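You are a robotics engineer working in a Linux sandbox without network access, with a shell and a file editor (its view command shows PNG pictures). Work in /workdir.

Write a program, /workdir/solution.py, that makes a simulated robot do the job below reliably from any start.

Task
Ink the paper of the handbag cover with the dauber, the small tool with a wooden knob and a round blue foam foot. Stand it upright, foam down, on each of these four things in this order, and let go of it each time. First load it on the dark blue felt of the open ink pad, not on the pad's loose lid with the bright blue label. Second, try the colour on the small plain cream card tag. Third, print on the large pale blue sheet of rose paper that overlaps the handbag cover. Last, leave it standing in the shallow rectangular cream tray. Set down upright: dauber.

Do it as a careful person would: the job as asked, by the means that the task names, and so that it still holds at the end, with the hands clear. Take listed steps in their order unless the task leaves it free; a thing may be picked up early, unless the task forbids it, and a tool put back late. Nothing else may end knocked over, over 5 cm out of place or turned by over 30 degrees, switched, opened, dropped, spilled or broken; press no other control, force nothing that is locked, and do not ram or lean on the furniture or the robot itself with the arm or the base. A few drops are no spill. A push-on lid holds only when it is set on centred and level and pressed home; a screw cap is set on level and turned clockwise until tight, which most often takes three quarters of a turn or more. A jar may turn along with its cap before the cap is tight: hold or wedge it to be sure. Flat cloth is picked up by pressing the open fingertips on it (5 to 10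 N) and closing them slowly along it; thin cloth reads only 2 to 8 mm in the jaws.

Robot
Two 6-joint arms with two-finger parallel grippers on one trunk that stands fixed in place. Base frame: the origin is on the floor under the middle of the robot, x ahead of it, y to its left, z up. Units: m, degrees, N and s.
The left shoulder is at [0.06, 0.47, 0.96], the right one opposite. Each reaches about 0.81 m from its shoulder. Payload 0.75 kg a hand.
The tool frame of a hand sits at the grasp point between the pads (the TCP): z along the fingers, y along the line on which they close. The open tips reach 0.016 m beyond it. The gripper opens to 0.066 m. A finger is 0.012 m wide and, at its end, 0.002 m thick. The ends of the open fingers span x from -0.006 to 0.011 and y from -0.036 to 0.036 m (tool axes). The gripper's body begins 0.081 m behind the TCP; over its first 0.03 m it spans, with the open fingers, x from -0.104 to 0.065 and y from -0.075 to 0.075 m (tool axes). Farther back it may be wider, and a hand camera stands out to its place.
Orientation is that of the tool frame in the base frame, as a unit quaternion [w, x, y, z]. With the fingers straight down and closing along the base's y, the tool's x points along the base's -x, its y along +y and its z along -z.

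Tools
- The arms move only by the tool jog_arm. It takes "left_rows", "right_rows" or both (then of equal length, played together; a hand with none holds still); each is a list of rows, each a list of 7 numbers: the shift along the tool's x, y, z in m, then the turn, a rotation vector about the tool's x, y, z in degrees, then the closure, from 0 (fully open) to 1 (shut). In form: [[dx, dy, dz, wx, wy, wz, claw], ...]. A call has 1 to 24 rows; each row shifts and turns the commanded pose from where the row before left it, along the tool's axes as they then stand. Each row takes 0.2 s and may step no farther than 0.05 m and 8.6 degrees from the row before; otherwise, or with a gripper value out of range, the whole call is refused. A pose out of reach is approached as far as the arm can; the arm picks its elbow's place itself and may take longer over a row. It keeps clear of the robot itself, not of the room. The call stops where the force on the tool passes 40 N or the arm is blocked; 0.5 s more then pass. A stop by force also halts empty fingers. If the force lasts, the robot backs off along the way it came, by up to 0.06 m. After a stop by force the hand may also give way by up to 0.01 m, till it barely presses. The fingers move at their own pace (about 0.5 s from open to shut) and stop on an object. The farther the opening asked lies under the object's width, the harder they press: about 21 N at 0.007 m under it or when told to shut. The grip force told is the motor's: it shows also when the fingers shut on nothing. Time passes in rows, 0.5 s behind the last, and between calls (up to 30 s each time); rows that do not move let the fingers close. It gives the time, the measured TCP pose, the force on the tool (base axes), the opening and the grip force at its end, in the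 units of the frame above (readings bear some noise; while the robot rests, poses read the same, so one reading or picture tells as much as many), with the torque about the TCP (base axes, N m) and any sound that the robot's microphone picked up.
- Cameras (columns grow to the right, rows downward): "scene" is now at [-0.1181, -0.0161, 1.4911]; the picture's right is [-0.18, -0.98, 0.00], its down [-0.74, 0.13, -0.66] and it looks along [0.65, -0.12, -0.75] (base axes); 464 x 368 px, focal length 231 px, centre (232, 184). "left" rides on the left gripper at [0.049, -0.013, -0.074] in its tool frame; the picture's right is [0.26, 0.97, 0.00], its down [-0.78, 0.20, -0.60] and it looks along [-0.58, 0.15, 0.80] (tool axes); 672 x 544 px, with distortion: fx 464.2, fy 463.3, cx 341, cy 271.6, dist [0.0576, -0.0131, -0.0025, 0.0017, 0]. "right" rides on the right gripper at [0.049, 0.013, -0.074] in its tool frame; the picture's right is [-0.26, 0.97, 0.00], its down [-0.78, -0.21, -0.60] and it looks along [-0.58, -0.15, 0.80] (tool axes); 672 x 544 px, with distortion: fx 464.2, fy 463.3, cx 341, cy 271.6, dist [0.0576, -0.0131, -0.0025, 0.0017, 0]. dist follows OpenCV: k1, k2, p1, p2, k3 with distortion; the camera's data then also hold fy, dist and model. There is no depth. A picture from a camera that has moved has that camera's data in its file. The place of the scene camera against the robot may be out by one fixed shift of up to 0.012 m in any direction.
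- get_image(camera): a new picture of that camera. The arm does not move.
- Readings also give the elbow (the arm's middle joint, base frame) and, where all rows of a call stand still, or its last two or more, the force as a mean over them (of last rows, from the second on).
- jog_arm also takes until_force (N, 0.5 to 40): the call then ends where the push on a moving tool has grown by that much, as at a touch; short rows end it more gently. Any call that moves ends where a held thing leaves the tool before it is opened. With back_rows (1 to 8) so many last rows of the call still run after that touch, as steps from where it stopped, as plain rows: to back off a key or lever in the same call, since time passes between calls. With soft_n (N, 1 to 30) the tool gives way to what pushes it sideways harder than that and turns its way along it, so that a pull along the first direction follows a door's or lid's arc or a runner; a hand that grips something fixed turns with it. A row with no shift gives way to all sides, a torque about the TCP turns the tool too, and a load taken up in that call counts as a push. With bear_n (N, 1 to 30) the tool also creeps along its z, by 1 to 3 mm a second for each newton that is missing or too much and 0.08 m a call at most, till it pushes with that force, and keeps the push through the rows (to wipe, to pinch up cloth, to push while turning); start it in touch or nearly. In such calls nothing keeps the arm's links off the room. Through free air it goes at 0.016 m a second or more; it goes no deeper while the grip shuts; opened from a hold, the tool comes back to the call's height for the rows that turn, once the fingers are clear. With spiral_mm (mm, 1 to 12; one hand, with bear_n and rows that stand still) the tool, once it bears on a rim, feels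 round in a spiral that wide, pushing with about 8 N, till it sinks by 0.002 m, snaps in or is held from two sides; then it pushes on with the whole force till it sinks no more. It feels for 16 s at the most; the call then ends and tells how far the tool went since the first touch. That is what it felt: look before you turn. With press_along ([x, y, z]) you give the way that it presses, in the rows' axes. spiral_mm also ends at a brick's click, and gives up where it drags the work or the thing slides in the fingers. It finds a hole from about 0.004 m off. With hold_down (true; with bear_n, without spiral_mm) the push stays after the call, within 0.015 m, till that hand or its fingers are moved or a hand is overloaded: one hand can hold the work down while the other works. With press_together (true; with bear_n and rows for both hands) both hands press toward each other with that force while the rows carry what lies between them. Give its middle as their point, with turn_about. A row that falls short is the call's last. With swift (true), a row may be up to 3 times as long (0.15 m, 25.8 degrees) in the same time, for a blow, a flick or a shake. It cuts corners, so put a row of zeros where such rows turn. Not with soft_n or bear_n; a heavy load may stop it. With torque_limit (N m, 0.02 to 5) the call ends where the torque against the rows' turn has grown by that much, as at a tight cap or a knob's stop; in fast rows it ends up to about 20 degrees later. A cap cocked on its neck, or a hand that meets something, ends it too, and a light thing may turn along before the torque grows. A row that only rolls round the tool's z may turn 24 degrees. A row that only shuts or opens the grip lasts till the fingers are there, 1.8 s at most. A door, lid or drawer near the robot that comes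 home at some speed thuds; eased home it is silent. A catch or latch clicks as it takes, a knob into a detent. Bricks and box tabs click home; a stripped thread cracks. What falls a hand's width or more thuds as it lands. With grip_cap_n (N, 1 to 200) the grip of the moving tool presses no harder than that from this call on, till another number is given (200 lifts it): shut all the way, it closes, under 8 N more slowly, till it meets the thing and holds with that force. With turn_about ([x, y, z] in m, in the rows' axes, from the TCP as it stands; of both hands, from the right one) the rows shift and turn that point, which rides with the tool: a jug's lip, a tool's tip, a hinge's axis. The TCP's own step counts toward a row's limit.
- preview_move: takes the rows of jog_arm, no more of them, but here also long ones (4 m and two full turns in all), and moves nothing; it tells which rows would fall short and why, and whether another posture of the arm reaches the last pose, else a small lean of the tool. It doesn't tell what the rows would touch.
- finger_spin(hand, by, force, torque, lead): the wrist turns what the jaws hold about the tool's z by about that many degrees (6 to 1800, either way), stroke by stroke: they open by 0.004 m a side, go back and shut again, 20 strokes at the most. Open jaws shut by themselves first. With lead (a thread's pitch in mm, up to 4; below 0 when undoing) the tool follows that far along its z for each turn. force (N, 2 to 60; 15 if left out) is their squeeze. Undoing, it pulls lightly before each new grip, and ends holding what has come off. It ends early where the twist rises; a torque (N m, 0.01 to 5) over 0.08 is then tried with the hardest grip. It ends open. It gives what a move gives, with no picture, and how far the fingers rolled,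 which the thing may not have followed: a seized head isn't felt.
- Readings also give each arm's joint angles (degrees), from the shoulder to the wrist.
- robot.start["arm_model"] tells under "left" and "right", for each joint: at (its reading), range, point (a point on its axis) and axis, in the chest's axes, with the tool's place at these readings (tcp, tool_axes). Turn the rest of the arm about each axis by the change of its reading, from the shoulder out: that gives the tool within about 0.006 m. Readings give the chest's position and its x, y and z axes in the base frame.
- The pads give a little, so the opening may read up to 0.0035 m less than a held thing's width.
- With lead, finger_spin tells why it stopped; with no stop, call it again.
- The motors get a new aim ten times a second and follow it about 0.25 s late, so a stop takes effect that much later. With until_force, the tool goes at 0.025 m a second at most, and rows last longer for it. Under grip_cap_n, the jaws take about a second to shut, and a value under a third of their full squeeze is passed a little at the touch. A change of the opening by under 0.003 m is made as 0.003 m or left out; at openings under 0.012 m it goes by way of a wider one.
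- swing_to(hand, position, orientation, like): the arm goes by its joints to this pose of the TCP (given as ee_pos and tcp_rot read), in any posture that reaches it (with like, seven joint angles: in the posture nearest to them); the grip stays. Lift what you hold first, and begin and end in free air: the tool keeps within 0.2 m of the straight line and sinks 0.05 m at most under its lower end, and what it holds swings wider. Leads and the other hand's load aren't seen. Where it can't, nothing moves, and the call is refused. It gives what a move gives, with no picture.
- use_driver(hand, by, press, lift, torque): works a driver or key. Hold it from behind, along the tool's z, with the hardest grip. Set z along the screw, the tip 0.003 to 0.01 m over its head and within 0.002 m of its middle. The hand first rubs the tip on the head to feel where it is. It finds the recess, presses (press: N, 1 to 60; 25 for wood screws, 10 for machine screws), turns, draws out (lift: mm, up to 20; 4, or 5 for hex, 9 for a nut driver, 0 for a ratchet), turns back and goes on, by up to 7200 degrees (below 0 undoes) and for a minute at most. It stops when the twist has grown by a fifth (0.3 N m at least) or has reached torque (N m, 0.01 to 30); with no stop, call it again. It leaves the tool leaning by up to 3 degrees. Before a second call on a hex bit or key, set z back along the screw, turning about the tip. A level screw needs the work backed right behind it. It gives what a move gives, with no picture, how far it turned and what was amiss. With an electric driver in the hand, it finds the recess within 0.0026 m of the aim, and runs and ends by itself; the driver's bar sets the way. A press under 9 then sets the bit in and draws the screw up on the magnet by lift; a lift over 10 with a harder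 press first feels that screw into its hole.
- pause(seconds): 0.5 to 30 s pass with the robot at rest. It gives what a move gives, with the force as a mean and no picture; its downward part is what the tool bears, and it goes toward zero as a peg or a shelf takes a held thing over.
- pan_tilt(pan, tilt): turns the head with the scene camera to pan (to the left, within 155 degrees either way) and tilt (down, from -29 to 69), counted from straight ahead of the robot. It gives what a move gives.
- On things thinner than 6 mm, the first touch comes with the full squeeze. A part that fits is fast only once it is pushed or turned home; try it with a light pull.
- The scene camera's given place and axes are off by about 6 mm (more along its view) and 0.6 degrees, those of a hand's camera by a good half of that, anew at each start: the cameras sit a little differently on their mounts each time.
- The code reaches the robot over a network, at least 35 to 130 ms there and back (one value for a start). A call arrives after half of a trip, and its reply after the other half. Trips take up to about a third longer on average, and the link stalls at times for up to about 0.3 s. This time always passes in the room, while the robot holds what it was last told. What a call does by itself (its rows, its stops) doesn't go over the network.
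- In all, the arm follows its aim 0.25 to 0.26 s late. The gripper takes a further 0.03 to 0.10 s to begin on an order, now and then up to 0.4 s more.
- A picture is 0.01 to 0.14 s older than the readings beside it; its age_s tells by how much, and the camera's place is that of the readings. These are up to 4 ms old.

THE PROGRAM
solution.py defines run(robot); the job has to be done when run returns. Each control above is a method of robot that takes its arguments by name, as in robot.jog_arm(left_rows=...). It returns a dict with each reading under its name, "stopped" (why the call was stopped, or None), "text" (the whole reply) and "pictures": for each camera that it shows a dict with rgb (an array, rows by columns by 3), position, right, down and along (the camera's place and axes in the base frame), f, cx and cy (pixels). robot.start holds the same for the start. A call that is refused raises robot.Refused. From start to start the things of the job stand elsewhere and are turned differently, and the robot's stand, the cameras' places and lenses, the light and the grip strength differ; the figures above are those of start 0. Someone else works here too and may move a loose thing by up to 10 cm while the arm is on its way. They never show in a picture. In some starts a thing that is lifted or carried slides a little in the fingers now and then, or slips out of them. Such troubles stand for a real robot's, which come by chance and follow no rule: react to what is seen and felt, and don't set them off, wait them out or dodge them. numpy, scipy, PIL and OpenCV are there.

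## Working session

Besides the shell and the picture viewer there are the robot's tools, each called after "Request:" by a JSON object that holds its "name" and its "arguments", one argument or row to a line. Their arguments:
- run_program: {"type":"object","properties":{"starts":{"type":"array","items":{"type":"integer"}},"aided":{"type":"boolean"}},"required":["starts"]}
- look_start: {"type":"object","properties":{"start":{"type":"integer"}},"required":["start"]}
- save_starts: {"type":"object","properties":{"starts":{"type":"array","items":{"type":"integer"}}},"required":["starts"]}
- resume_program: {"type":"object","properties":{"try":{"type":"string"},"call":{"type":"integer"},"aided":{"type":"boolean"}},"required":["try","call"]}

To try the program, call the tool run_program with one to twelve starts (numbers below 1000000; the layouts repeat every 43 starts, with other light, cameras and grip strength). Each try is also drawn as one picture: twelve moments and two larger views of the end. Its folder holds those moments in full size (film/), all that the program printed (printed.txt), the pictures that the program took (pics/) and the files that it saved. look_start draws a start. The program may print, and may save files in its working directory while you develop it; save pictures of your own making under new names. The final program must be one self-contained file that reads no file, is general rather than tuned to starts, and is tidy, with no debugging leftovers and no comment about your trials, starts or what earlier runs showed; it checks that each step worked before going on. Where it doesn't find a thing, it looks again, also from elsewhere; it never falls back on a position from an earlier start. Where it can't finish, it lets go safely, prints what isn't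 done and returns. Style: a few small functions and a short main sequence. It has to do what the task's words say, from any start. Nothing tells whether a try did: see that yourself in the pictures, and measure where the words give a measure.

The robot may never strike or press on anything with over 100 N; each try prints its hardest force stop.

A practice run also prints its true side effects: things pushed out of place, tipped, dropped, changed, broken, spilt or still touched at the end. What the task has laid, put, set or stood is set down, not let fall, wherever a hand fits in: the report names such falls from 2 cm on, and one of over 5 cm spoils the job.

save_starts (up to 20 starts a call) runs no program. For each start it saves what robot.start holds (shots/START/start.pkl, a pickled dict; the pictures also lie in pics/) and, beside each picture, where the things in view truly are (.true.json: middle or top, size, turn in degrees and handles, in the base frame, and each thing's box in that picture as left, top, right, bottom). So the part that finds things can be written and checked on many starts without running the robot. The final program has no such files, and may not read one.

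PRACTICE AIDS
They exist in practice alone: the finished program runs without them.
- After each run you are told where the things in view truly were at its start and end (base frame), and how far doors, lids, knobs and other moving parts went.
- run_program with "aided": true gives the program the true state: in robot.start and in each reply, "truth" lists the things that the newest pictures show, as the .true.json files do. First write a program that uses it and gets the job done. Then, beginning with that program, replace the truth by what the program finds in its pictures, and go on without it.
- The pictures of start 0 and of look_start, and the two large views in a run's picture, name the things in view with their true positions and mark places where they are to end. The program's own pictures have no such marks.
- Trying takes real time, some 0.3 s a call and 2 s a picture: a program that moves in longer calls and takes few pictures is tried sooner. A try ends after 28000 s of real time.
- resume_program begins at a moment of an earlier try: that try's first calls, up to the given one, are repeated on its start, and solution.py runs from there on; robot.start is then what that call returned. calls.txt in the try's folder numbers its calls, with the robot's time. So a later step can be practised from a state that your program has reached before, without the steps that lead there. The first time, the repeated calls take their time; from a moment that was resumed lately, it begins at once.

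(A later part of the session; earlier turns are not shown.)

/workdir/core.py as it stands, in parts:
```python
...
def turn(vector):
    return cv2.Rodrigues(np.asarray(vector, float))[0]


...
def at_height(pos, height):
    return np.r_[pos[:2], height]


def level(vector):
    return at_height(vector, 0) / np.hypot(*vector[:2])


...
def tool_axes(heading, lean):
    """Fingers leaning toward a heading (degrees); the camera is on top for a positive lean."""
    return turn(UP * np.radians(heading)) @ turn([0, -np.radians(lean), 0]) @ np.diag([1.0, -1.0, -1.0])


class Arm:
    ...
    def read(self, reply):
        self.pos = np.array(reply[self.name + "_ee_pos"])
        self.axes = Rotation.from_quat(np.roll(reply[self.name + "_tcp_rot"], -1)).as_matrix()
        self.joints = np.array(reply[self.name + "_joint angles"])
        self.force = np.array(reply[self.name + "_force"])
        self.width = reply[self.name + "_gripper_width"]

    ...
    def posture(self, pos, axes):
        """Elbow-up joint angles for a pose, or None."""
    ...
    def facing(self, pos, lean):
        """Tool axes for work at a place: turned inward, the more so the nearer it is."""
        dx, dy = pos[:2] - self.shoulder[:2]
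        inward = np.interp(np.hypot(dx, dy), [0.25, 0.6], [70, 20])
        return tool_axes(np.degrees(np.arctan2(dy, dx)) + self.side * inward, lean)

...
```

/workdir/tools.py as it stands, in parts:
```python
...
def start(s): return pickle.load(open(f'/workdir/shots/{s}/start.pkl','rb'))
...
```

Request:
{"name": "run_program", "arguments": {
  "starts": [1609,3201,4793,6389,7981,9546,11138,12730,14322,15914]
}}

```text
start 1609: the program ran to its end; ended at 149 s after 124 calls; force stops 0; side effects: none; picture: runs/012_start1609/film.png
truly, at the start (base frame, m): ink dauber middle [0.674, -0.2, 0.783], turned 124.0 degrees; ink pad middle [0.449, -0.015, 0.756], turned -119.0 degrees; card tag middle [0.319, 0.052, 0.75], turned -49.0 degrees; rose paper middle [0.618, 0.197, 0.751], its own corners [[0.502, 0.253, 0.75], [0.527, 0.107, 0.75], [0.734, 0.142, 0.75], [0.709, 0.288, 0.751]], 100% lying open; scrap tray top [0.286, -0.122, 0.753], turned 135.0 degrees; card tag middle [0.56, -0.6, 0.75], turned -81.0 degrees; scrap tray middle [0.286, -0.122, 0.762], turned -137.0 degrees; brayer middle [0.597, -0.04, 0.753], turned -77.0 degrees
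truly, at the end (base frame, m): ink dauber middle [0.292, -0.114, 0.787], turned 176.0 degrees; ink pad middle [0.449, -0.015, 0.756], turned -119.0 degrees; card tag middle [0.319, 0.052, 0.75], turned -49.0 degrees; rose paper middle [0.618, 0.198, 0.751], its own corners [[0.502, 0.253, 0.75], [0.527, 0.107, 0.75], [0.734, 0.142, 0.75], [0.709, 0.288, 0.751]], 100% lying open; scrap tray top [0.286, -0.122, 0.753], turned 135.0 degrees; card tag middle [0.56, -0.6, 0.75], turned -81.0 degrees; card tag middle [0.565, -0.435, 0.75], turned -84.0 degrees; eraser middle [0.595, -0.355, 0.756], turned -20.0 degrees; bare handbag cover middle [0.58, 0.726, 0.75], turned -92.0 degrees; handbag cover back panel middle [0.619, 0.347, 0.757], turned to -7.8 degrees (shut 90.0, open 0.0); bone folder middle [0.535, -0.234, 0.753], turned -76.0 degrees; green card leaf middle [0.71, -0.472, 0.764], turned to 158.0 degrees (shut 180.0, open 0.0); bare handbag cover spine middle [0.582, 0.79, 0.75], turned to 0.0 degrees (shut 90.0, open 0.0); folded card middle [0.71, -0.475, 0.75], turned -87.0 degrees; yellow card leaf middle [0.715, -0.597, 0.764], turned to 158.0 degrees (shut 180.0, open 0.0); folded card middle [0.715, -0.6, 0.75], turned -95.0 degrees
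truly, parts that move: handbag cover back panel turns from 90 (shut) to 0 (open) degrees: -7.8 at the start, -7.8 to -7.8 on the way, -7.8 at the end; bare handbag cover spine turns from 90 (shut) to 0 (open) degrees: 0 at the start, 0 to 0 on the way, 0 at the end; handbag cover spine turns from 90 (shut) to 0 (open) degrees: -0.4 at the start, -0.4 to -0.4 on the way, -0.4 at the end; green card leaf turns from 180 (shut) to 0 (open) degrees: 158 at the start, 158 to 158 on the way, 158 at the end; yellow card leaf turns from 180 (shut) to 0 (open) degrees: 158 at the start, 158 to 158 on the way, 158 at the end; brayer roller turns from 0 (shut) to 360 (open) degrees: 0 at the start, 0 to 0 on the way, 0 at the end
Done
pad:1 tag:1 paper:1 tray:1 t 149.1

start 3201: the program ran to its end; ended at 183 s after 158 calls; force stops 0; side effects: none; picture: runs/012_start3201/film.png
truly, at the start (base frame, m): ink dauber middle [0.681, -0.3, 0.783], turned -126.0 degrees; ink pad middle [0.433, -0.002, 0.756], turned 0.0 degrees; card tag middle [0.328, -0.045, 0.75], turned -115.0 degrees; rose paper middle [0.618, 0.097, 0.751], its own corners [[0.502, 0.153, 0.75], [0.527, 0.007, 0.75], [0.734, 0.042, 0.75], [0.709, 0.188, 0.751]], 100% lying open; scrap tray top [0.295, -0.284, 0.753], turned -32.0 degrees; bone folder middle [0.535, -0.334, 0.753], turned -76.0 degrees; scrap tray middle [0.295, -0.284, 0.762], turned 56.0 degrees; eraser middle [0.595, -0.455, 0.756], turned -20.0 degrees; rubber stamp middle [0.64, -0.375, 0.763], turned -78.0 degrees; card tag middle [0.565, -0.535, 0.75], turned -84.0 degrees; rubber stamp middle [0.705, -0.395, 0.763], turned -98.0 degrees; brayer middle [0.597, -0.14, 0.753], turned -78.0 degrees; brayer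 roller middle [0.647, -0.129, 0.761], turned to 0.0 degrees (shut 0.0, open 360.0); glue jar lid middle [0.71, -0.214, 0.756], turned -90.0 degrees; glue jar middle [0.775, -0.315, 0.787], turned -102.0 degrees; green card leaf middle [0.71, -0.572, 0.764], turned to 158.0 degrees (shut 180.0, open 0.0)
truly, at the end (base frame, m): ink dauber middle [0.296, -0.281, 0.787], turned -53.0 degrees; ink pad middle [0.433, -0.002, 0.756], turned 0.0 degrees; card tag middle [0.326, -0.042, 0.75], turned -115.0 degrees; rose paper middle [0.617, 0.099, 0.751], its own corners [[0.502, 0.155, 0.75], [0.525, 0.009, 0.75], [0.733, 0.042, 0.75], [0.709, 0.188, 0.751]], 100% lying open; scrap tray top [0.295, -0.284, 0.753], turned -32.0 degrees; card tag middle [0.565, -0.535, 0.75], turned -84.0 degrees; scrap tray middle [0.295, -0.284, 0.762], turned 56.0 degrees; eraser middle [0.595, -0.455, 0.756], turned -20.0 degrees; bare handbag cover middle [0.58, 0.626, 0.75], turned -92.0 degrees; bone folder middle [0.535, -0.334, 0.753], turned -76.0 degrees; card tag middle [0.56, -0.7, 0.75], turned -81.0 degrees; bare handbag cover spine middle [0.582, 0.69, 0.75], turned to 0.0 degrees (shut 90.0, open 0.0); rubber stamp middle [0.64, -0.375, 0.763], turned -78.0 degrees; bare handbag cover back panel middle [0.584, 0.75, 0.75], turned to 0.0 degrees (shut 90.0, open 0.0); emery board middle [0.675, 0.406, 0.751], turned -89.0 degrees; green card leaf middle [0.71, -0.572, 0.764], turned to 158.0 degrees (shut 180.0, open 0.0)
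truly, parts that move: brayer roller turns from 0 (shut) to 360 (open) degrees: 0 at the start, 0 to 0 on the way, 0 at the end; green card leaf turns from 180 (shut) to 0 (open) degrees: 158 at the start, 158 to 158 on the way, 158 at the end; handbag cover flap turns from 90 (shut) to 0 (open) degrees: 90.3 at the start, 90.3 to 90.3 on the way, 90.3 at the end; handbag cover back panel turns from 90 (shut) to 0 (open) degrees: -7.8 at the start, -7.9 to -7.8 on the way, -7.9 at the end; handbag cover spine turns from 90 (shut) to 0 (open) degrees: -0.4 at the start, -0.4 to -0.3 on the way, -0.3 at the end; bare handbag cover spine turns from 90 (shut) to 0 (open) degrees: 0 at the start, 0 to 0 on the way, 0 at the end; bare handbag cover back panel turns from 90 (shut) to 0 (open) degrees: 0 at the start, 0 to 0 on the way, 0 at the end
Done
pad:1 tag:1 paper:1 tray:1 t 182.6

start 4793: the program ran to its end; ended at 176 s after 155 calls; force stops 0; side effects: none; picture: runs/012_start4793/film.png
truly, at the start (base frame, m): ink dauber middle [0.669, -0.202, 0.783], turned 81.0 degrees; ink pad middle [0.432, -0.049, 0.756], turned 0.0 degrees; card tag middle [0.327, 0.16, 0.75], turned 94.0 degrees; rose paper middle [0.668, 0.147, 0.751], its own corners [[0.552, 0.203, 0.75], [0.577, 0.057, 0.75], [0.784, 0.092, 0.75], [0.759, 0.238, 0.751]], 100% lying open; scrap tray top [0.336, -0.209, 0.753], turned -114.0 degrees; scrap tray middle [0.336, -0.209, 0.762], turned -26.0 degrees; bone folder middle [0.585, -0.284, 0.753], turned -76.0 degrees
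truly, at the end (base frame, m): ink dauber middle [0.335, -0.208, 0.787], turned 147.0 degrees; ink pad middle [0.432, -0.049, 0.756], turned 0.0 degrees; card tag middle [0.327, 0.16, 0.75], turned 94.0 degrees; rose paper middle [0.668, 0.147, 0.751], its own corners [[0.552, 0.202, 0.75], [0.577, 0.056, 0.75], [0.784, 0.092, 0.75], [0.759, 0.238, 0.751]], 100% lying open; scrap tray top [0.336, -0.209, 0.753], turned -114.0 degrees; card tag middle [0.615, -0.485, 0.75], turned -84.0 degrees; card tag middle [0.61, -0.65, 0.75], turned -81.0 degrees; eraser middle [0.645, -0.405, 0.756], turned -20.0 degrees; scrap tray middle [0.336, -0.209, 0.762], turned -26.0 degrees; bare handbag cover middle [0.63, 0.676, 0.75], turned -92.0 degrees; bone folder middle [0.585, -0.284, 0.753], turned -76.0 degrees; bare handbag cover spine middle [0.632, 0.74, 0.75], turned to 0.0 degrees (shut 90.0, open 0.0); emery board middle [0.725, 0.456, 0.751], turned -89.0 degrees; handbag cover back panel middle [0.669, 0.297, 0.757], turned to -7.8 degrees (shut 90.0, open 0.0)
truly, parts that move: handbag cover top strip turns from 90 (shut) to 0 (open) degrees: 97.9 at the start, 97.9 to 97.9 on the way, 97.9 at the end; bare handbag cover spine turns from 90 (shut) to 0 (open) degrees: 0 at the start, 0 to 0 on the way, 0 at the end; handbag cover flap turns from 90 (shut) to 0 (open) degrees: 90.3 at the start, 90.3 to 90.3 on the way, 90.3 at the end; handbag cover back panel turns from 90 (shut) to 0 (open) degrees: -7.8 at the start, -7.8 to -7.8 on the way, -7.8 at the end; handbag cover spine turns from 90 (shut) to 0 (open) degrees: -0.4 at the start, -0.4 to -0.4 on the way, -0.4 at the end; green card leaf turns from 180 (shut) to 0 (open) degrees: 158 at the start, 158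 to 158 on the way, 158 at the end; brayer roller turns from 0 (shut) to 360 (open) degrees: 0 at the start, 0 to 0 on the way, 0 at the end
Done
pad:1 tag:1 paper:1 tray:1 t 176.4

start 6389: the program ran to its end; ended at 145 s after 121 calls; force stops 0; side effects: none; picture: runs/012_start6389/film.png
truly, at the start (base frame, m): ink dauber middle [0.555, -0.233, 0.783], turned -127.0 degrees; ink pad middle [0.403, 0.005, 0.756], turned 177.0 degrees; card tag middle [0.351, 0.205, 0.75], turned -107.0 degrees; rose paper middle [0.568, 0.147, 0.751], its own corners [[0.452, 0.203, 0.75], [0.477, 0.057, 0.75], [0.684, 0.092, 0.75], [0.659, 0.238, 0.751]], 100% lying open; scrap tray top [0.3, -0.194, 0.753], turned -71.0 degrees; scrap tray middle [0.3, -0.194, 0.762], turned 17.0 degrees; bone folder middle [0.485, -0.284, 0.753], turned -76.0 degrees; brayer middle [0.547, -0.09, 0.753], turned -77.0 degrees; handbag cover middle [0.591, 0.175, 0.75], turned -80.0 degrees; handbag cover spine middle [0.58, 0.238, 0.751], turned to -0.4 degrees (shut 90.0, open 0.0); brayer roller middle [0.597, -0.078, 0.761], turned to 0.0 degrees (shut 0.0, open 360.0); handbag cover back panel middle [0.569, 0.297, 0.757], turned to -7.8 degrees (shut 90.0, open 0.0); rubber stamp middle [0.59, -0.325, 0.763], turned -78.0 degrees; glue jar lid middle [0.66, -0.163, 0.756], turned -90.0 degrees
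truly, at the end (base frame, m): ink dauber middle [0.302, -0.191, 0.787], turned -113.0 degrees; ink pad middle [0.403, 0.005, 0.756], turned 177.0 degrees; card tag middle [0.351, 0.205, 0.75], turned -107.0 degrees; rose paper middle [0.568, 0.147, 0.751], its own corners [[0.452, 0.201, 0.75], [0.478, 0.056, 0.75], [0.685, 0.092, 0.75], [0.659, 0.238, 0.751]], 100% lying open; scrap tray top [0.3, -0.194, 0.753], turned -71.0 degrees; card tag middle [0.515, -0.485, 0.75], turned -84.0 degrees; card tag middle [0.51, -0.65, 0.75], turned -81.0 degrees; eraser middle [0.545, -0.405, 0.756], turned -20.0 degrees; bare handbag cover middle [0.53, 0.676, 0.75], turned -92.0 degrees; bone folder middle [0.485, -0.284, 0.753], turned -76.0 degrees; emery board middle [0.625, 0.456, 0.751], turned -89.0 degrees; bare handbag cover spine middle [0.532, 0.74, 0.75], turned to 0.0 degrees (shut 90.0, open 0.0); green card leaf middle [0.66, -0.522, 0.764], turned to 158.0 degrees (shut 180.0, open 0.0); rubber stamp middle [0.59, -0.325, 0.763], turned -78.0 degrees; handbag cover back panel middle [0.569, 0.297, 0.757], turned to -7.8 degrees (shut 90.0, open 0.0); yellow card leaf middle [0.665, -0.647, 0.764], turned to 158.0 degrees (shut 180.0, open 0.0)
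truly, parts that move: handbag cover spine turns from 90 (shut) to 0 (open) degrees: -0.4 at the start, -0.4 to -0.4 on the way, -0.4 at the end; brayer roller turns from 0 (shut) to 360 (open) degrees: 0 at the start, 0 to 0 on the way, 0 at the end; handbag cover back panel turns from 90 (shut) to 0 (open) degrees: -7.8 at the start, -7.8 to -7.8 on the way, -7.8 at the end; bare handbag cover spine turns from 90 (shut) to 0 (open) degrees: 0 at the start, 0 to 0 on the way, 0 at the end; bare handbag cover back panel turns from 90 (shut) to 0 (open) degrees: 0 at the start, 0 to 0 on the way, 0 at the end; green card leaf turns from 180 (shut) to 0 (open) degrees: 158 at the start, 158 to 158 on the way, 158 at the end; yellow card leaf turns from 180 (shut) to 0 (open) degrees: 158 at the start, 158 to 158 on the way, 158 at the end
Done
pad:1 tag:1 paper:1 tray:1 t 144.5

start 7981: the program ran to its end; ended at 172 s after 145 calls; force stops 0; side effects: none; picture: runs/012_start7981/film.png
truly, at the start (base frame, m): ink dauber middle [0.601, -0.303, 0.783], turned -76.0 degrees; ink pad middle [0.369, -0.06, 0.756], turned 133.0 degrees; card tag middle [0.281, 0.083, 0.75], turned -124.0 degrees; rose paper middle [0.618, 0.097, 0.751], its own corners [[0.502, 0.153, 0.75], [0.527, 0.007, 0.75], [0.734, 0.042, 0.75], [0.709, 0.188, 0.751]], 100% lying open; scrap tray top [0.336, -0.313, 0.753], turned -153.0 degrees; bone folder middle [0.535, -0.334, 0.753], turned -76.0 degrees; scrap tray middle [0.336, -0.313, 0.762], turned -65.0 degrees; rubber stamp middle [0.64, -0.375, 0.763], turned -78.0 degrees; eraser middle [0.595, -0.455, 0.756], turned -20.0 degrees; brayer middle [0.597, -0.14, 0.753], turned -77.0 degrees; card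 tag middle [0.565, -0.535, 0.75], turned -84.0 degrees; rubber stamp middle [0.705, -0.395, 0.763], turned -98.0 degrees; brayer roller middle [0.647, -0.128, 0.761], turned to 0.0 degrees (shut 0.0, open 360.0); glue jar lid middle [0.71, -0.213, 0.756], turned -90.0 degrees; glue jar middle [0.775, -0.315, 0.787], turned -102.0 degrees; pencil middle [0.707, -0.114, 0.754], turned -62.0 degrees
truly, at the end (base frame, m): ink dauber middle [0.334, -0.314, 0.787], turned 6.0 degrees; ink pad middle [0.369, -0.06, 0.756], turned 133.0 degrees; card tag middle [0.281, 0.083, 0.75], turned -124.0 degrees; rose paper middle [0.616, 0.096, 0.751], its own corners [[0.5, 0.152, 0.75], [0.525, 0.006, 0.75], [0.732, 0.041, 0.75], [0.707, 0.187, 0.751]], 100% lying open; scrap tray top [0.336, -0.313, 0.753], turned -153.0 degrees; card tag middle [0.565, -0.535, 0.75], turned -84.0 degrees; scrap tray middle [0.336, -0.313, 0.762], turned -65.0 degrees; bare handbag cover middle [0.58, 0.626, 0.75], turned -92.0 degrees; bone folder middle [0.535, -0.334, 0.753], turned -76.0 degrees; card tag middle [0.56, -0.7, 0.75], turned -81.0 degrees; bare handbag cover spine middle [0.582, 0.69, 0.75], turned to 0.0 degrees (shut 90.0, open 0.0); rubber stamp middle [0.64, -0.375, 0.763], turned -78.0 degrees; bare handbag cover back panel middle [0.584, 0.751, 0.75], turned to 0.0 degrees (shut 90.0, open 0.0); green card leaf middle [0.71, -0.572, 0.764], turned to 158.0 degrees (shut 180.0, open 0.0); rubber stamp middle [0.705, -0.395, 0.763], turned -98.0 degrees
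truly, parts that move: brayer roller turns from 0 (shut) to 360 (open) degrees: 0 at the start, 0 to 0 on the way, 0 at the end; bare handbag cover spine turns from 90 (shut) to 0 (open) degrees: 0 at the start, 0 to 0 on the way, 0 at the end; handbag cover top strip turns from 90 (shut) to 0 (open) degrees: 97.9 at the start, 97.9 to 97.9 on the way, 97.9 at the end; handbag cover flap turns from 90 (shut) to 0 (open) degrees: 90.3 at the start, 90.3 to 90.3 on the way, 90.3 at the end; handbag cover back panel turns from 90 (shut) to 0 (open) degrees: -7.8 at the start, -7.8 to -7.8 on the way, -7.8 at the end; bare handbag cover back panel turns from 90 (shut) to 0 (open) degrees: 0 at the start, 0 to 0 on the way, 0 at the end; green card leaf turns from 180 (shut) to 0 (open) degrees: 158 at the start, 158 to 158 on the way, 158 at the end; handbag cover spine turns from 90 (shut) to 0 (open) degrees: -0.4 at the start, -0.4 to -0.4 on the way, -0.4 at the end
Done
pad:1 tag:1 paper:1 tray:1 t 172.1

start 9546: the program ran to its end; ended at 180 s after 151 calls; force stops 0; side effects: none; picture: runs/012_start9546/film.png
truly, at the start (base frame, m): ink dauber middle [0.605, -0.146, 0.783], turned -108.0 degrees; ink pad middle [0.299, 0.038, 0.756], turned 49.0 degrees; card tag middle [0.32, 0.24, 0.75], turned -82.0 degrees; rose paper middle [0.568, 0.247, 0.751], its own corners [[0.452, 0.303, 0.75], [0.477, 0.157, 0.75], [0.684, 0.192, 0.75], [0.659, 0.338, 0.751]], 100% lying open; scrap tray top [0.32, -0.239, 0.753], turned 149.0 degrees; card tag middle [0.51, -0.55, 0.75], turned -81.0 degrees; handbag cover middle [0.591, 0.275, 0.75], turned -80.0 degrees; handbag cover spine middle [0.58, 0.338, 0.751], turned to -0.4 degrees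 (shut 90.0, open 0.0); brayer middle [0.547, 0.01, 0.753], turned -78.0 degrees; handbag cover back panel middle [0.569, 0.397, 0.757], turned to -7.8 degrees (shut 90.0, open 0.0); brayer roller middle [0.597, 0.021, 0.761], turned to 0.0 degrees (shut 0.0, open 360.0)
truly, at the end (base frame, m): ink dauber middle [0.32, -0.242, 0.787], turned -25.0 degrees; ink pad middle [0.299, 0.038, 0.756], turned 49.0 degrees; card tag middle [0.321, 0.24, 0.75], turned -82.0 degrees; rose paper middle [0.569, 0.247, 0.751], its own corners [[0.453, 0.303, 0.75], [0.478, 0.157, 0.75], [0.685, 0.192, 0.75], [0.659, 0.338, 0.751]], 100% lying open; scrap tray top [0.32, -0.239, 0.753], turned 149.0 degrees; card tag middle [0.51, -0.55, 0.75], turned -81.0 degrees; card tag middle [0.515, -0.385, 0.75], turned -84.0 degrees; handbag cover back panel middle [0.569, 0.397, 0.757], turned to -7.8 degrees (shut 90.0, open 0.0); emery board middle [0.625, 0.556, 0.751], turned -89.0 degrees; eraser middle [0.545, -0.305, 0.756], turned -20.0 degrees; scrap tray middle [0.32, -0.239, 0.762], turned -123.0 degrees; handbag cover spine middle [0.58, 0.338, 0.75], turned to -0.4 degrees (shut 90.0, open 0.0); yellow card leaf middle [0.665, -0.547, 0.764], turned to 158.0 degrees (shut 180.0, open 0.0); green card leaf middle [0.66, -0.422, 0.764], turned to 158.0 degrees (shut 180.0, open 0.0); bare handbag cover middle [0.53, 0.776, 0.75], turned -92.0 degrees; handbag cover middle [0.591, 0.275, 0.75], turned -80.0 degrees
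truly, parts that move: handbag cover spine turns from 90 (shut) to 0 (open) degrees: -0.4 at the start, -0.4 to -0.4 on the way, -0.4 at the end; handbag cover back panel turns from 90 (shut) to 0 (open) degrees: -7.8 at the start, -7.8 to -7.8 on the way, -7.8 at the end; brayer roller turns from 0 (shut) to 360 (open) degrees: 0 at the start, 0 to 0 on the way, 0 at the end; bare handbag cover spine turns from 90 (shut) to 0 (open) degrees: 0 at the start, 0 to 0 on the way, 0 at the end; yellow card leaf turns from 180 (shut) to 0 (open) degrees: 158 at the start, 158 to 158 on the way, 158 at the end; green card leaf turns from 180 (shut) to 0 (open) degrees: 158 at the start, 158 to 158 on the way, 158 at the end
Done
pad:1 tag:1 paper:1 tray:1 t 179.8

start 11138: the program ran to its end; ended at 180 s after 142 calls; force stops 0; side effects: none; picture: runs/012_start11138/film.png
truly, at the start (base frame, m): ink dauber middle [0.677, -0.24, 0.783], turned 37.0 degrees; ink pad middle [0.419, -0.075, 0.756], turned -122.0 degrees; card tag middle [0.44, 0.22, 0.75], turned 34.0 degrees; rose paper middle [0.618, 0.147, 0.751], its own corners [[0.502, 0.203, 0.75], [0.527, 0.057, 0.75], [0.734, 0.092, 0.75], [0.709, 0.238, 0.751]], 100% lying open; scrap tray top [0.32, -0.33, 0.753], turned -84.0 degrees; card tag middle [0.56, -0.65, 0.75], turned -81.0 degrees
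truly, at the end (base frame, m): ink dauber middle [0.324, -0.33, 0.787], turned 68.0 degrees; ink pad middle [0.419, -0.075, 0.756], turned -122.0 degrees; card tag middle [0.44, 0.22, 0.75], turned 34.0 degrees; rose paper middle [0.617, 0.148, 0.751], its own corners [[0.501, 0.203, 0.75], [0.527, 0.057, 0.75], [0.734, 0.093, 0.75], [0.708, 0.239, 0.751]], 100% lying open; scrap tray top [0.32, -0.33, 0.753], turned -84.0 degrees; scrap tray middle [0.32, -0.33, 0.762], turned 4.0 degrees; card tag middle [0.565, -0.485, 0.75], turned -84.0 degrees; card tag middle [0.56, -0.65, 0.75], turned -81.0 degrees; eraser middle [0.595, -0.405, 0.756], turned -20.0 degrees; bare handbag cover middle [0.58, 0.676, 0.75], turned -92.0 degrees; bone folder middle [0.535, -0.284, 0.753], turned -76.0 degrees; bare handbag cover spine middle [0.582, 0.74, 0.75], turned to 0.0 degrees (shut 90.0, open 0.0); emery board middle [0.675, 0.456, 0.751], turned -89.0 degrees; rubber stamp middle [0.64, -0.325, 0.763], turned -78.0 degrees; handbag cover back panel middle [0.619, 0.297, 0.757], turned to -7.9 degrees (shut 90.0, open 0.0); green card leaf middle [0.71, -0.522, 0.764], turned to 158.0 degrees (shut 180.0, open 0.0)
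truly, parts that move: handbag cover top strip turns from 90 (shut) to 0 (open) degrees: 97.9 at the start, 97.9 to 97.9 on the way, 97.9 at the end; bare handbag cover spine turns from 90 (shut) to 0 (open) degrees: 0 at the start, 0 to 0 on the way, 0 at the end; handbag cover flap turns from 90 (shut) to 0 (open) degrees: 90.3 at the start, 90.3 to 90.3 on the way, 90.3 at the end; handbag cover back panel turns from 90 (shut) to 0 (open) degrees: -7.8 at the start, -7.9 to -7.8 on the way, -7.9 at the end; bare handbag cover back panel turns from 90 (shut) to 0 (open) degrees: 0 at the start, 0 to 0 on the way, 0 at the end; handbag cover spine turns from 90 (shut) to 0 (open) degrees: -0.4 at the start, -0.4 to -0.3 on the way, -0.3 at the end; green card leaf turns from 180 (shut) to 0 (open) degrees: 158 at the start, 158 to 158 on the way, 158 at the end; brayer roller turns from 0 (shut) to 360 (open) degrees: 0 at the start, 0 to 0 on the way, 0 at the end
Done
pad:1 tag:1 paper:1 tray:1 t 179.7

start 12730: the program ran to its end; ended at 198 s after 158 calls; force stops 0; side effects: none; picture: runs/012_start12730/film.png
truly, at the start (base frame, m): ink dauber middle [0.646, -0.179, 0.783], turned 83.0 degrees; ink pad middle [0.355, -0.001, 0.756], turned 158.0 degrees; card tag middle [0.325, 0.183, 0.75], turned -38.0 degrees; rose paper middle [0.568, 0.197, 0.751], its own corners [[0.452, 0.253, 0.75], [0.477, 0.107, 0.75], [0.684, 0.142, 0.75], [0.659, 0.288, 0.751]], 100% lying open; scrap tray top [0.301, -0.294, 0.753], turned -141.0 degrees; card tag middle [0.51, -0.6, 0.75], turned -81.0 degrees; brayer middle [0.547, -0.04, 0.753], turned -77.0 degrees
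truly, at the end (base frame, m): ink dauber middle [0.3, -0.289, 0.787], turned 158.0 degrees; ink pad middle [0.355, -0.001, 0.756], turned 158.0 degrees; card tag middle [0.325, 0.183, 0.75], turned -38.0 degrees; rose paper middle [0.568, 0.197, 0.751], its own corners [[0.452, 0.252, 0.75], [0.477, 0.107, 0.75], [0.684, 0.142, 0.75], [0.659, 0.288, 0.751]], 100% lying open; scrap tray top [0.301, -0.294, 0.753], turned -141.0 degrees; card tag middle [0.51, -0.6, 0.75], turned -81.0 degrees; card tag middle [0.515, -0.435, 0.75], turned -84.0 degrees; scrap tray middle [0.301, -0.294, 0.762], turned -53.0 degrees; eraser middle [0.545, -0.355, 0.756], turned -20.0 degrees; emery board middle [0.625, 0.506, 0.751], turned -89.0 degrees; handbag cover back panel middle [0.569, 0.347, 0.757], turned to -7.8 degrees (shut 90.0, open 0.0); bare handbag cover middle [0.53, 0.726, 0.75], turned -92.0 degrees; green card leaf middle [0.66, -0.472, 0.764], turned to 158.0 degrees (shut 180.0, open 0.0); folded card middle [0.66, -0.475, 0.75], turned -87.0 degrees; yellow card leaf middle [0.665, -0.597, 0.764], turned to 158.0 degrees (shut 180.0, open 0.0); folded card middle [0.665, -0.6, 0.75], turned -95.0 degrees
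truly, parts that move: handbag cover back panel turns from 90 (shut) to 0 (open) degrees: -7.8 at the start, -7.8 to -7.8 on the way, -7.8 at the end; bare handbag cover spine turns from 90 (shut) to 0 (open) degrees: 0 at the start, 0 to 0 on the way, 0 at the end; handbag cover spine turns from 90 (shut) to 0 (open) degrees: -0.4 at the start, -0.4 to -0.3 on the way, -0.3 at the end; bare handbag cover back panel turns from 90 (shut) to 0 (open) degrees: 0 at the start, 0 to 0 on the way, 0 at the end; green card leaf turns from 180 (shut) to 0 (open) degrees: 158 at the start, 158 to 158 on the way, 158 at the end; yellow card leaf turns from 180 (shut) to 0 (open) degrees: 158 at the start, 158 to 158 on the way, 158 at the end; brayer roller turns from 0 (shut) to 360 (open) degrees: 0 at the start, 0 to 0 on the way, 0 at the end
On the way to the pad: stopped in row 4 (right hand): the held thing left the tool; the commanded pose is now the measured one
Done
pad:1 tag:1 paper:1 tray:1 t 198.3

start 14322: the program ran to its end; ended at 182 s after 150 calls; force stops 0; side effects: none; picture: runs/012_start14322/film.png
truly, at the start (base frame, m): ink dauber middle [0.598, -0.25, 0.783], turned 0.0 degrees; ink pad middle [0.356, -0.072, 0.756], turned -158.0 degrees; card tag middle [0.318, 0.08, 0.75], turned -147.0 degrees; rose paper middle [0.518, 0.147, 0.751], its own corners [[0.402, 0.203, 0.75], [0.427, 0.057, 0.75], [0.634, 0.092, 0.75], [0.609, 0.238, 0.751]], 100% lying open; scrap tray top [0.269, -0.24, 0.753], turned 89.0 degrees; bone folder middle [0.435, -0.284, 0.753], turned -76.0 degrees; rubber stamp middle [0.54, -0.325, 0.763], turned -78.0 degrees; eraser middle [0.495, -0.405, 0.756], turned -20.0 degrees; rubber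 stamp middle [0.605, -0.345, 0.763], turned -98.0 degrees; card tag middle [0.465, -0.485, 0.75], turned -84.0 degrees; scrap tray middle [0.269, -0.24, 0.762], turned 177.0 degrees; glue jar middle [0.675, -0.265, 0.787], turned -102.0 degrees; handbag cover middle [0.541, 0.175, 0.75], turned -80.0 degrees; brayer middle [0.497, -0.09, 0.753], turned -78.0 degrees; glue jar lid middle [0.61, -0.164, 0.756], turned -90.0 degrees; green card leaf middle [0.61, -0.522, 0.764], turned to 158.0 degrees (shut 180.0, open 0.0)
truly, at the end (base frame, m): ink dauber middle [0.26, -0.238, 0.787], turned 105.0 degrees; ink pad middle [0.356, -0.072, 0.756], turned -158.0 degrees; card tag middle [0.318, 0.08, 0.75], turned -147.0 degrees; rose paper middle [0.518, 0.147, 0.751], its own corners [[0.402, 0.202, 0.75], [0.427, 0.056, 0.75], [0.634, 0.092, 0.75], [0.609, 0.238, 0.751]], 100% lying open; scrap tray top [0.269, -0.24, 0.753], turned 89.0 degrees; card tag middle [0.465, -0.485, 0.75], turned -84.0 degrees; card tag middle [0.46, -0.65, 0.75], turned -81.0 degrees; eraser middle [0.495, -0.405, 0.756], turned -20.0 degrees; bare handbag cover middle [0.48, 0.676, 0.75], turned -92.0 degrees; emery board middle [0.575, 0.456, 0.751], turned -89.0 degrees; green card leaf middle [0.61, -0.522, 0.764], turned to 158.0 degrees (shut 180.0, open 0.0); folded card middle [0.61, -0.525, 0.75], turned -87.0 degrees; bone folder middle [0.435, -0.284, 0.753], turned -76.0 degrees; rubber stamp middle [0.54, -0.325, 0.763], turned -78.0 degrees; handbag cover back panel middle [0.519, 0.297, 0.757], turned to -7.8 degrees (shut 90.0, open 0.0); yellow card leaf middle [0.615, -0.647, 0.764], turned to 158.0 degrees (shut 180.0, open 0.0)
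truly, parts that move: green card leaf turns from 180 (shut) to 0 (open) degrees: 158 at the start, 158 to 158 on the way, 158 at the end; handbag cover back panel turns from 90 (shut) to 0 (open) degrees: -7.8 at the start, -7.8 to -7.8 on the way, -7.8 at the end; handbag cover spine turns from 90 (shut) to 0 (open) degrees: -0.4 at the start, -0.4 to -0.4 on the way, -0.4 at the end; yellow card leaf turns from 180 (shut) to 0 (open) degrees: 158 at the start, 158 to 158 on the way, 158 at the end; brayer roller turns from 0 (shut) to 360 (open) degrees: 0 at the start, 0 to 0 on the way, 0 at the end
Done
pad:1 tag:1 paper:1 tray:1 t 182.1

start 15914: the program ran to its end; ended at 150 s after 123 calls; force stops 0; side effects: none; picture: runs/012_start15914/film.png
truly, at the start (base frame, m): ink dauber middle [0.624, -0.302, 0.783], turned 65.0 degrees; ink pad middle [0.408, -0.117, 0.756], turned 111.0 degrees; card tag middle [0.392, 0.054, 0.75], turned -65.0 degrees; rose paper middle [0.568, 0.097, 0.751], its own corners [[0.452, 0.153, 0.75], [0.477, 0.007, 0.75], [0.684, 0.042, 0.75], [0.659, 0.188, 0.751]], 100% lying open; scrap tray top [0.268, -0.155, 0.753], turned 88.0 degrees; bone folder middle [0.485, -0.334, 0.753], turned -76.0 degrees; rubber stamp middle [0.59, -0.375, 0.763], turned -78.0 degrees; eraser middle [0.545, -0.455, 0.756], turned -20.0 degrees; rubber stamp middle [0.655, -0.395, 0.763], turned -98.0 degrees; card tag middle [0.515, -0.535, 0.75], turned -84.0 degrees; glue jar lid middle [0.66, -0.214, 0.756], turned -90.0 degrees; brayer middle [0.547, -0.14, 0.753], turned -78.0 degrees; glue jar middle [0.725, -0.315, 0.787], turned -102.0 degrees; scrap tray middle [0.268, -0.155, 0.762], turned 176.0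 degrees; brayer roller middle [0.597, -0.129, 0.761], turned to 0.0 degrees (shut 0.0, open 360.0); handbag cover middle [0.591, 0.125, 0.75], turned -80.0 degrees
truly, at the end (base frame, m): ink dauber middle [0.268, -0.153, 0.787], turned 96.0 degrees; ink pad middle [0.408, -0.117, 0.756], turned 111.0 degrees; card tag middle [0.392, 0.054, 0.75], turned -65.0 degrees; rose paper middle [0.568, 0.097, 0.751], its own corners [[0.452, 0.153, 0.75], [0.477, 0.007, 0.75], [0.684, 0.042, 0.75], [0.659, 0.188, 0.751]], 100% lying open; scrap tray top [0.268, -0.155, 0.753], turned 88.0 degrees; card tag middle [0.515, -0.535, 0.75], turned -84.0 degrees; eraser middle [0.545, -0.455, 0.756], turned -20.0 degrees; bare handbag cover middle [0.53, 0.626, 0.75], turned -92.0 degrees; bone folder middle [0.485, -0.334, 0.753], turned -76.0 degrees; card tag middle [0.51, -0.7, 0.75], turned -81.0 degrees; bare handbag cover spine middle [0.532, 0.69, 0.75], turned to 0.0 degrees (shut 90.0, open 0.0); rubber stamp middle [0.59, -0.375, 0.763], turned -78.0 degrees; emery board middle [0.625, 0.406, 0.751], turned -89.0 degrees; bare handbag cover back panel middle [0.534, 0.75, 0.75], turned to 0.0 degrees (shut 90.0, open 0.0); green card leaf middle [0.66, -0.572, 0.764], turned to 158.0 degrees (shut 180.0, open 0.0); folded card middle [0.66, -0.575, 0.75], turned -87.0 degrees
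truly, parts that move: brayer roller turns from 0 (shut) to 360 (open) degrees: 0 at the start, 0 to 0 on the way, 0 at the end; bare handbag cover spine turns from 90 (shut) to 0 (open) degrees: 0 at the start, 0 to 0 on the way, 0 at the end; handbag cover back panel turns from 90 (shut) to 0 (open) degrees: -7.8 at the start, -7.8 to -7.8 on the way, -7.8 at the end; bare handbag cover back panel turns from 90 (shut) to 0 (open) degrees: 0 at the start, 0 to 0 on the way, 0 at the end; green card leaf turns from 180 (shut) to 0 (open) degrees: 158 at the start, 158 to 158 on the way, 158 at the end; handbag cover spine turns from 90 (shut) to 0 (open) degrees: -0.4 at the start, -0.4 to -0.3 on the way, -0.3 at the end
Done
pad:1 tag:1 paper:1 tray:1 t 150.2
```

```bash
cd /workdir && cp core.py tmp/core_v4.py && grep -m1 -B9 -A16 "STOPPED" runs/012_start12730/out.txt | cut -c1-200; python - <<'E'
import glob,re,numpy as np
from tools import *
for d in sorted(glob.glob('runs/012*')):
    s=int(d.split('start')[1]); o=open(d+'/out.txt').read()
    g=re.findall(r'grip 0 at \((\S+) (\S+) (\S+)\).* w (\S+)',o)
    touch=re.findall(r'lower_to_touch (\S+) at \(\S+ \S+ (\S+)\).*F \[\s*\S+\s+\S+\s+(\S+?)\s*\] w (\S+)',o)
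    print(s,[x[3][3:] for x in g],[(int(b)-round(float(a)*1000),w[3:]) for a,b,f,w in touch])
E
```

```text
  22.9    right grip 0.050 at (636 -217 961) err  F [-14.7  -5.1  -1.3] w 0.05 
  24.1    right move (623 -187 904) at (623 -188 902) err (-0 -1 -2) F [4.5 1.  5.5] w 0.05 [-0.3  0.5 -0.2  0.4  1.3  1.1]
  24.1 PIC 3 right true dauber 
  24.1    dauber_fits  (641 -168 807) 0.150 -> [0.967 [(641 -175 809) (55 -44 997)]] [0.287 [(590 -260 819) (313 -157 937)]]
  25.8    right move (623 -194 846) at (623 -198 844) err (-0 -4 -2) F [4.4 2.1 5.1] w 0.05 [-0.3  0.4  0.2 -0.   1.3  1.1]
  25.8 PIC 4 right true dauber 
  25.8    dauber_fits  (641 -175 809) 0.150 -> [0.933 [(645 -178 810) (55 -36 998)]] [0.144 [(593 -265 805) (237 -156 959)]]
  27.6    right move (645 -178 810) at (645 -178 812) err (0 1 1) F [-21.5  -9.2   2.4] w 0.05 [-0.3  0.4  0.2 -0.   1.3  0.9]
  29.0    right grip 0 at (646 -177 811) err  F [-15.7  -6.7   2.7] w 0.0214 
  31.1 STOPPED time_s: 31.1
left_ee_pos: [0.3627, 0.5218, 0.9981]
left_tcp_rot: [0.147, 0.857, -0.426, 0.249]
left_force: [3.9, 1.7, 2.6]
left_wrist_torque: [-0.02, 0.17, -0.1]
left_gripper_width: 0.066
left_gripper_force: 0.0
left_joint angles: [-30.8, -11.2, 0.0, 120.9, 35.5, 72.5, 84.6]
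left_elbow: [0.06, 0.47,
  31.1 >> recover 
  32.5    right grip 0.050 at (643 -176 831) err  F [-3.9 -0.8 -0.6] w 0.0503 
  34.0    right move (643 -176 920) at (645 -177 918) err (1 -1 -2) F [-2.1 -1.6 -8.3] w 0.0503 [-0.3  0.4  0.2 -0.   1.3  1.3]
  34.0 >> try_step  pad
  34.0 >> locate  pad
  37.0    right move (360 -520 1000) at (362 -519 1005) err (2 1 5) F [11.7 -5.3  1.2] w 0.0503 [-0.3  0.4  0.6 -0.4  0.5  1.3]
  37.0 >> scene 
  37.0 PIC 5 scene true dauber 
11138 ['203', '211', '205', '203', '205'] [(-5, '197'), (10, '208'), (10, '205'), (7, '203'), (-3, '2')]
12730 ['214', '228', '221', '207', '202', '223'] [(9, '228'), (8, '219'), (6, '207'), (0, '201'), (8, '209')]
14322 ['207', '207', '198', '192', '21'] [(1, '204'), (0, '207'), (0, '198'), (-4, '183'), (1, '204')]
15914 ['203', '205', '205', '203'] [(4, '203'), (3, '205'), (-1, '205'), (-1, '2')]
1609 ['203', '207', '207', '195'] [(4, '203'), (3, '207'), (-6, '203'), (-11, '191')]
3201 ['197', '2', '197', '186', '202'] [(-3, '197'), (-3, '2'), (2, '195'), (0, '184'), (0, '198')]
4793 ['213', '224', '211', '208', '219'] [(-1, '205'), (3, '203'), (4, '208'), (-5, '205'), (1, '208')]
6389 ['209', '196', '198', '18'] [(4, '209'), (-2, '196'), (-4, '198'), (-4, '18')]
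7981 ['216', '227', '197', '189', '23'] [(3, '216'), (3, '224'), (-1, '197'), (-7, '186'), (4, '227')]
9546 ['2', '224', '224', '203', '198'] [(-2, '2'), (-6, '198'), (-1, '224'), (-6, '203'), (-6, '198')]
```

View /workdir/runs/012_start12730/film.png

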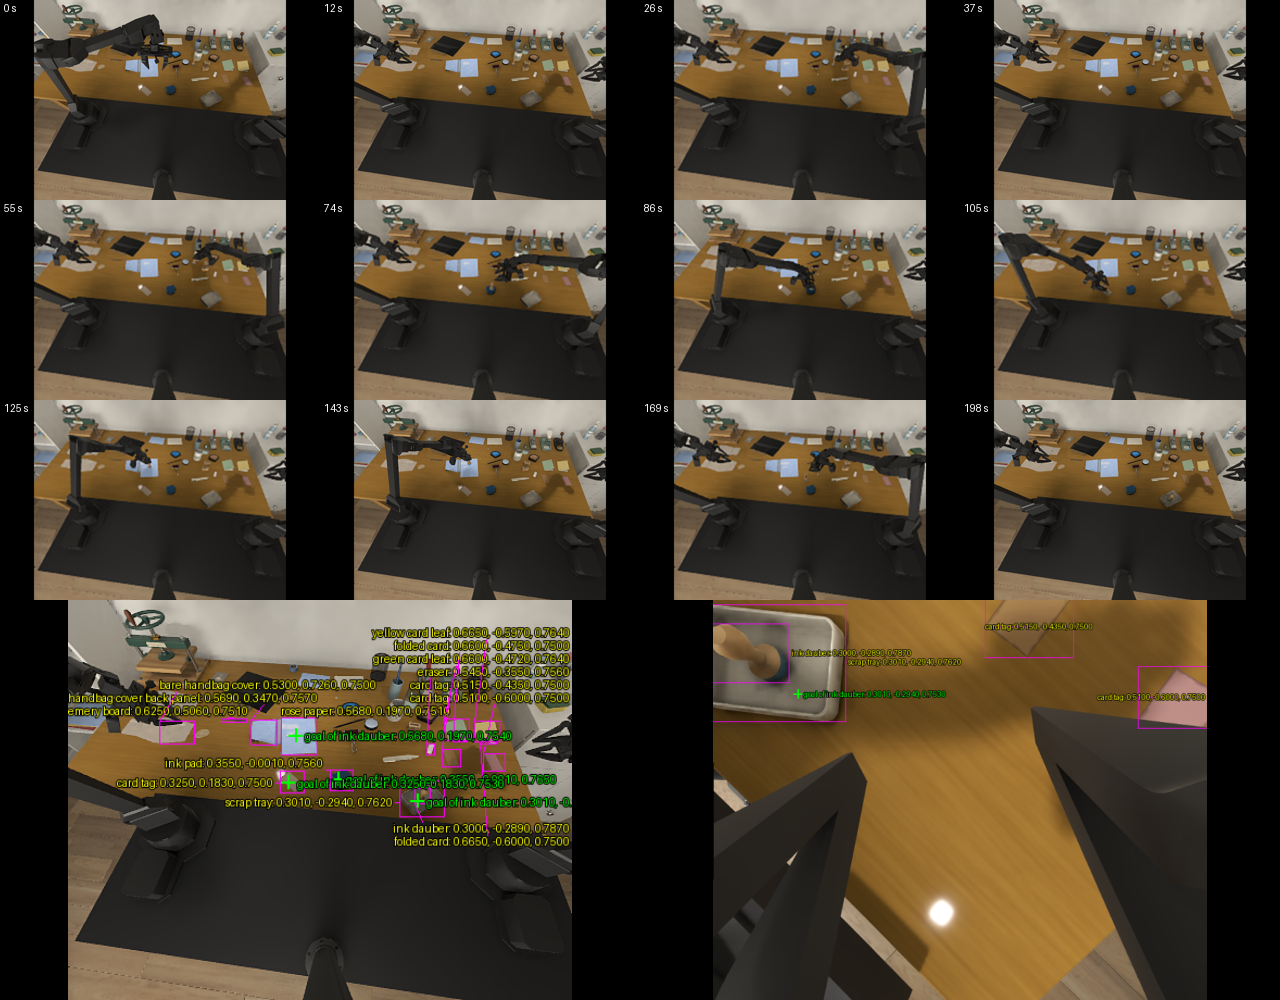

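```bash
cd /workdir && cat > tmp/cover.py <<'E'
import sys; sys.path.insert(0,'/workdir')
import numpy as np, core as C
from tools import start
from types import SimpleNamespace as NS
R=NS(start=start(0)); A=[C.Arm(R,'left'),C.Arm(R,'right')]
def ok(a,p,ax): return all(a.posture(q,ax) is not None for q in (C.at_height(p,.768),C.at_height(p,.90)-.022*C.level(ax[:,2]) if np.hypot(*ax[:2,2])>.01 else C.at_height(p,.9)))
print('rows x, cols y: % stand / % any(lean30) / % any with side roll 20')
for x in (.72,.66,.6,.5,.4,.3):
    row=f'{x:.2f} '
    for y in (.3,.2,.1,0,-.1,-.2,-.3):
        p=np.array([x,y,0]); H=range(0,360,15)
        S=np.array([any(ok(a,p,C.tool_axes(h,30)) for a in A) for h in H]); any_=S|np.roll(S,12)
        S2=np.array([any(ok(a,p,C.turn(np.radians(r)*np.array([np.cos(np.radians(h)),np.sin(np.radians(h)),0]))@C.tool_axes(h,30)) for a in A for r in(-20,20)) for h in H])|S
        row+=f' {100*S.mean():3.0f}/{100*any_.mean():3.0f}/{100*(S2|np.roll(S2,12)).mean():3.0f} '
    print(row)
for a in A:
  for p in ([.3,0,0],[.38,0,0],[.48,0,0],[.38,.1,0],[.38,-.1,0]):
    p=np.array(p); ax=a.facing(p,60)@C.turn([0,0,np.pi])
    print(a.name,p[:2],[None if (j:=a.posture(C.at_height(p,z),ax)) is None else np.round(j).astype(int).tolist() for z in(.8,.95)])
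E
python tmp/cover.py
```

```text
rows x, cols y: % stand / % any(lean30) / % any with side roll 20
0.72    8/ 17/ 75    0/  0/  0    0/  0/  0    0/  0/  0    0/  0/  0    0/  0/  0    8/ 17/ 75 
0.66   33/ 67/100   25/ 50/ 92    0/  0/ 25    0/  0/  0    0/  0/ 25   25/ 50/ 92   33/ 67/100 
0.60   54/100/100   46/ 92/100   29/ 58/ 92    0/  0/  0   29/ 58/ 92   46/ 92/100   54/100/100 
0.50   96/100/100   67/ 92/100   50/100/100   46/ 83/100   50/100/100   67/ 92/100   96/100/100 
0.40  100/100/100  100/100/100   79/100/100   79/100/100   79/100/100  100/100/100  100/100/100 
0.30  100/100/100  100/100/100  100/100/100   96/100/100  100/100/100  100/100/100  100/100/100 
left [0.3 0. ] [[50, 39, 0, 110, 115, 41, -148], [50, 18, 0, 109, 87, 36, -112]]
left [0.38 0.  ] [[46, 42, 0, 103, 121, 35, -145], [46, 22, 0, 102, 88, 29, -106]]
left [0.48 0.  ] [[41, 48, 0, 88, 118, 27, -135], [41, 31, 0, 86, 77, 24, -90]]
left [0.38 0.1 ] [[33, 36, 0, 116, 110, 46, -150], [33, 14, 0, 115, 85, 43, -116]]
left [ 0.38 -0.1 ] [[54, 51, 0, 81, 110, 25, -126], [54, 35, 0, 79, 70, 25, -82]]
right [0.3 0. ] [[50, 39, 0, 110, 115, 41, -148], [50, 18, 0, 109, 87, 36, -112]]
right [0.38 0.  ] [[46, 42, 0, 103, 121, 35, -145], [46, 22, 0, 102, 88, 29, -106]]
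right [0.48 0.  ] [[41, 48, 0, 88, 118, 27, -135], [41, 31, 0, 86, 77, 24, -90]]
right [0.38 0.1 ] [[54, 51, 0, 80, 110, 25, -126], [54, 35, 0, 79, 70, 25, -82]]
right [ 0.38 -0.1 ] [[33, 36, 0, 116, 110, 46, -150], [33, 14, 0, 115, 85, 43, -116]]
```

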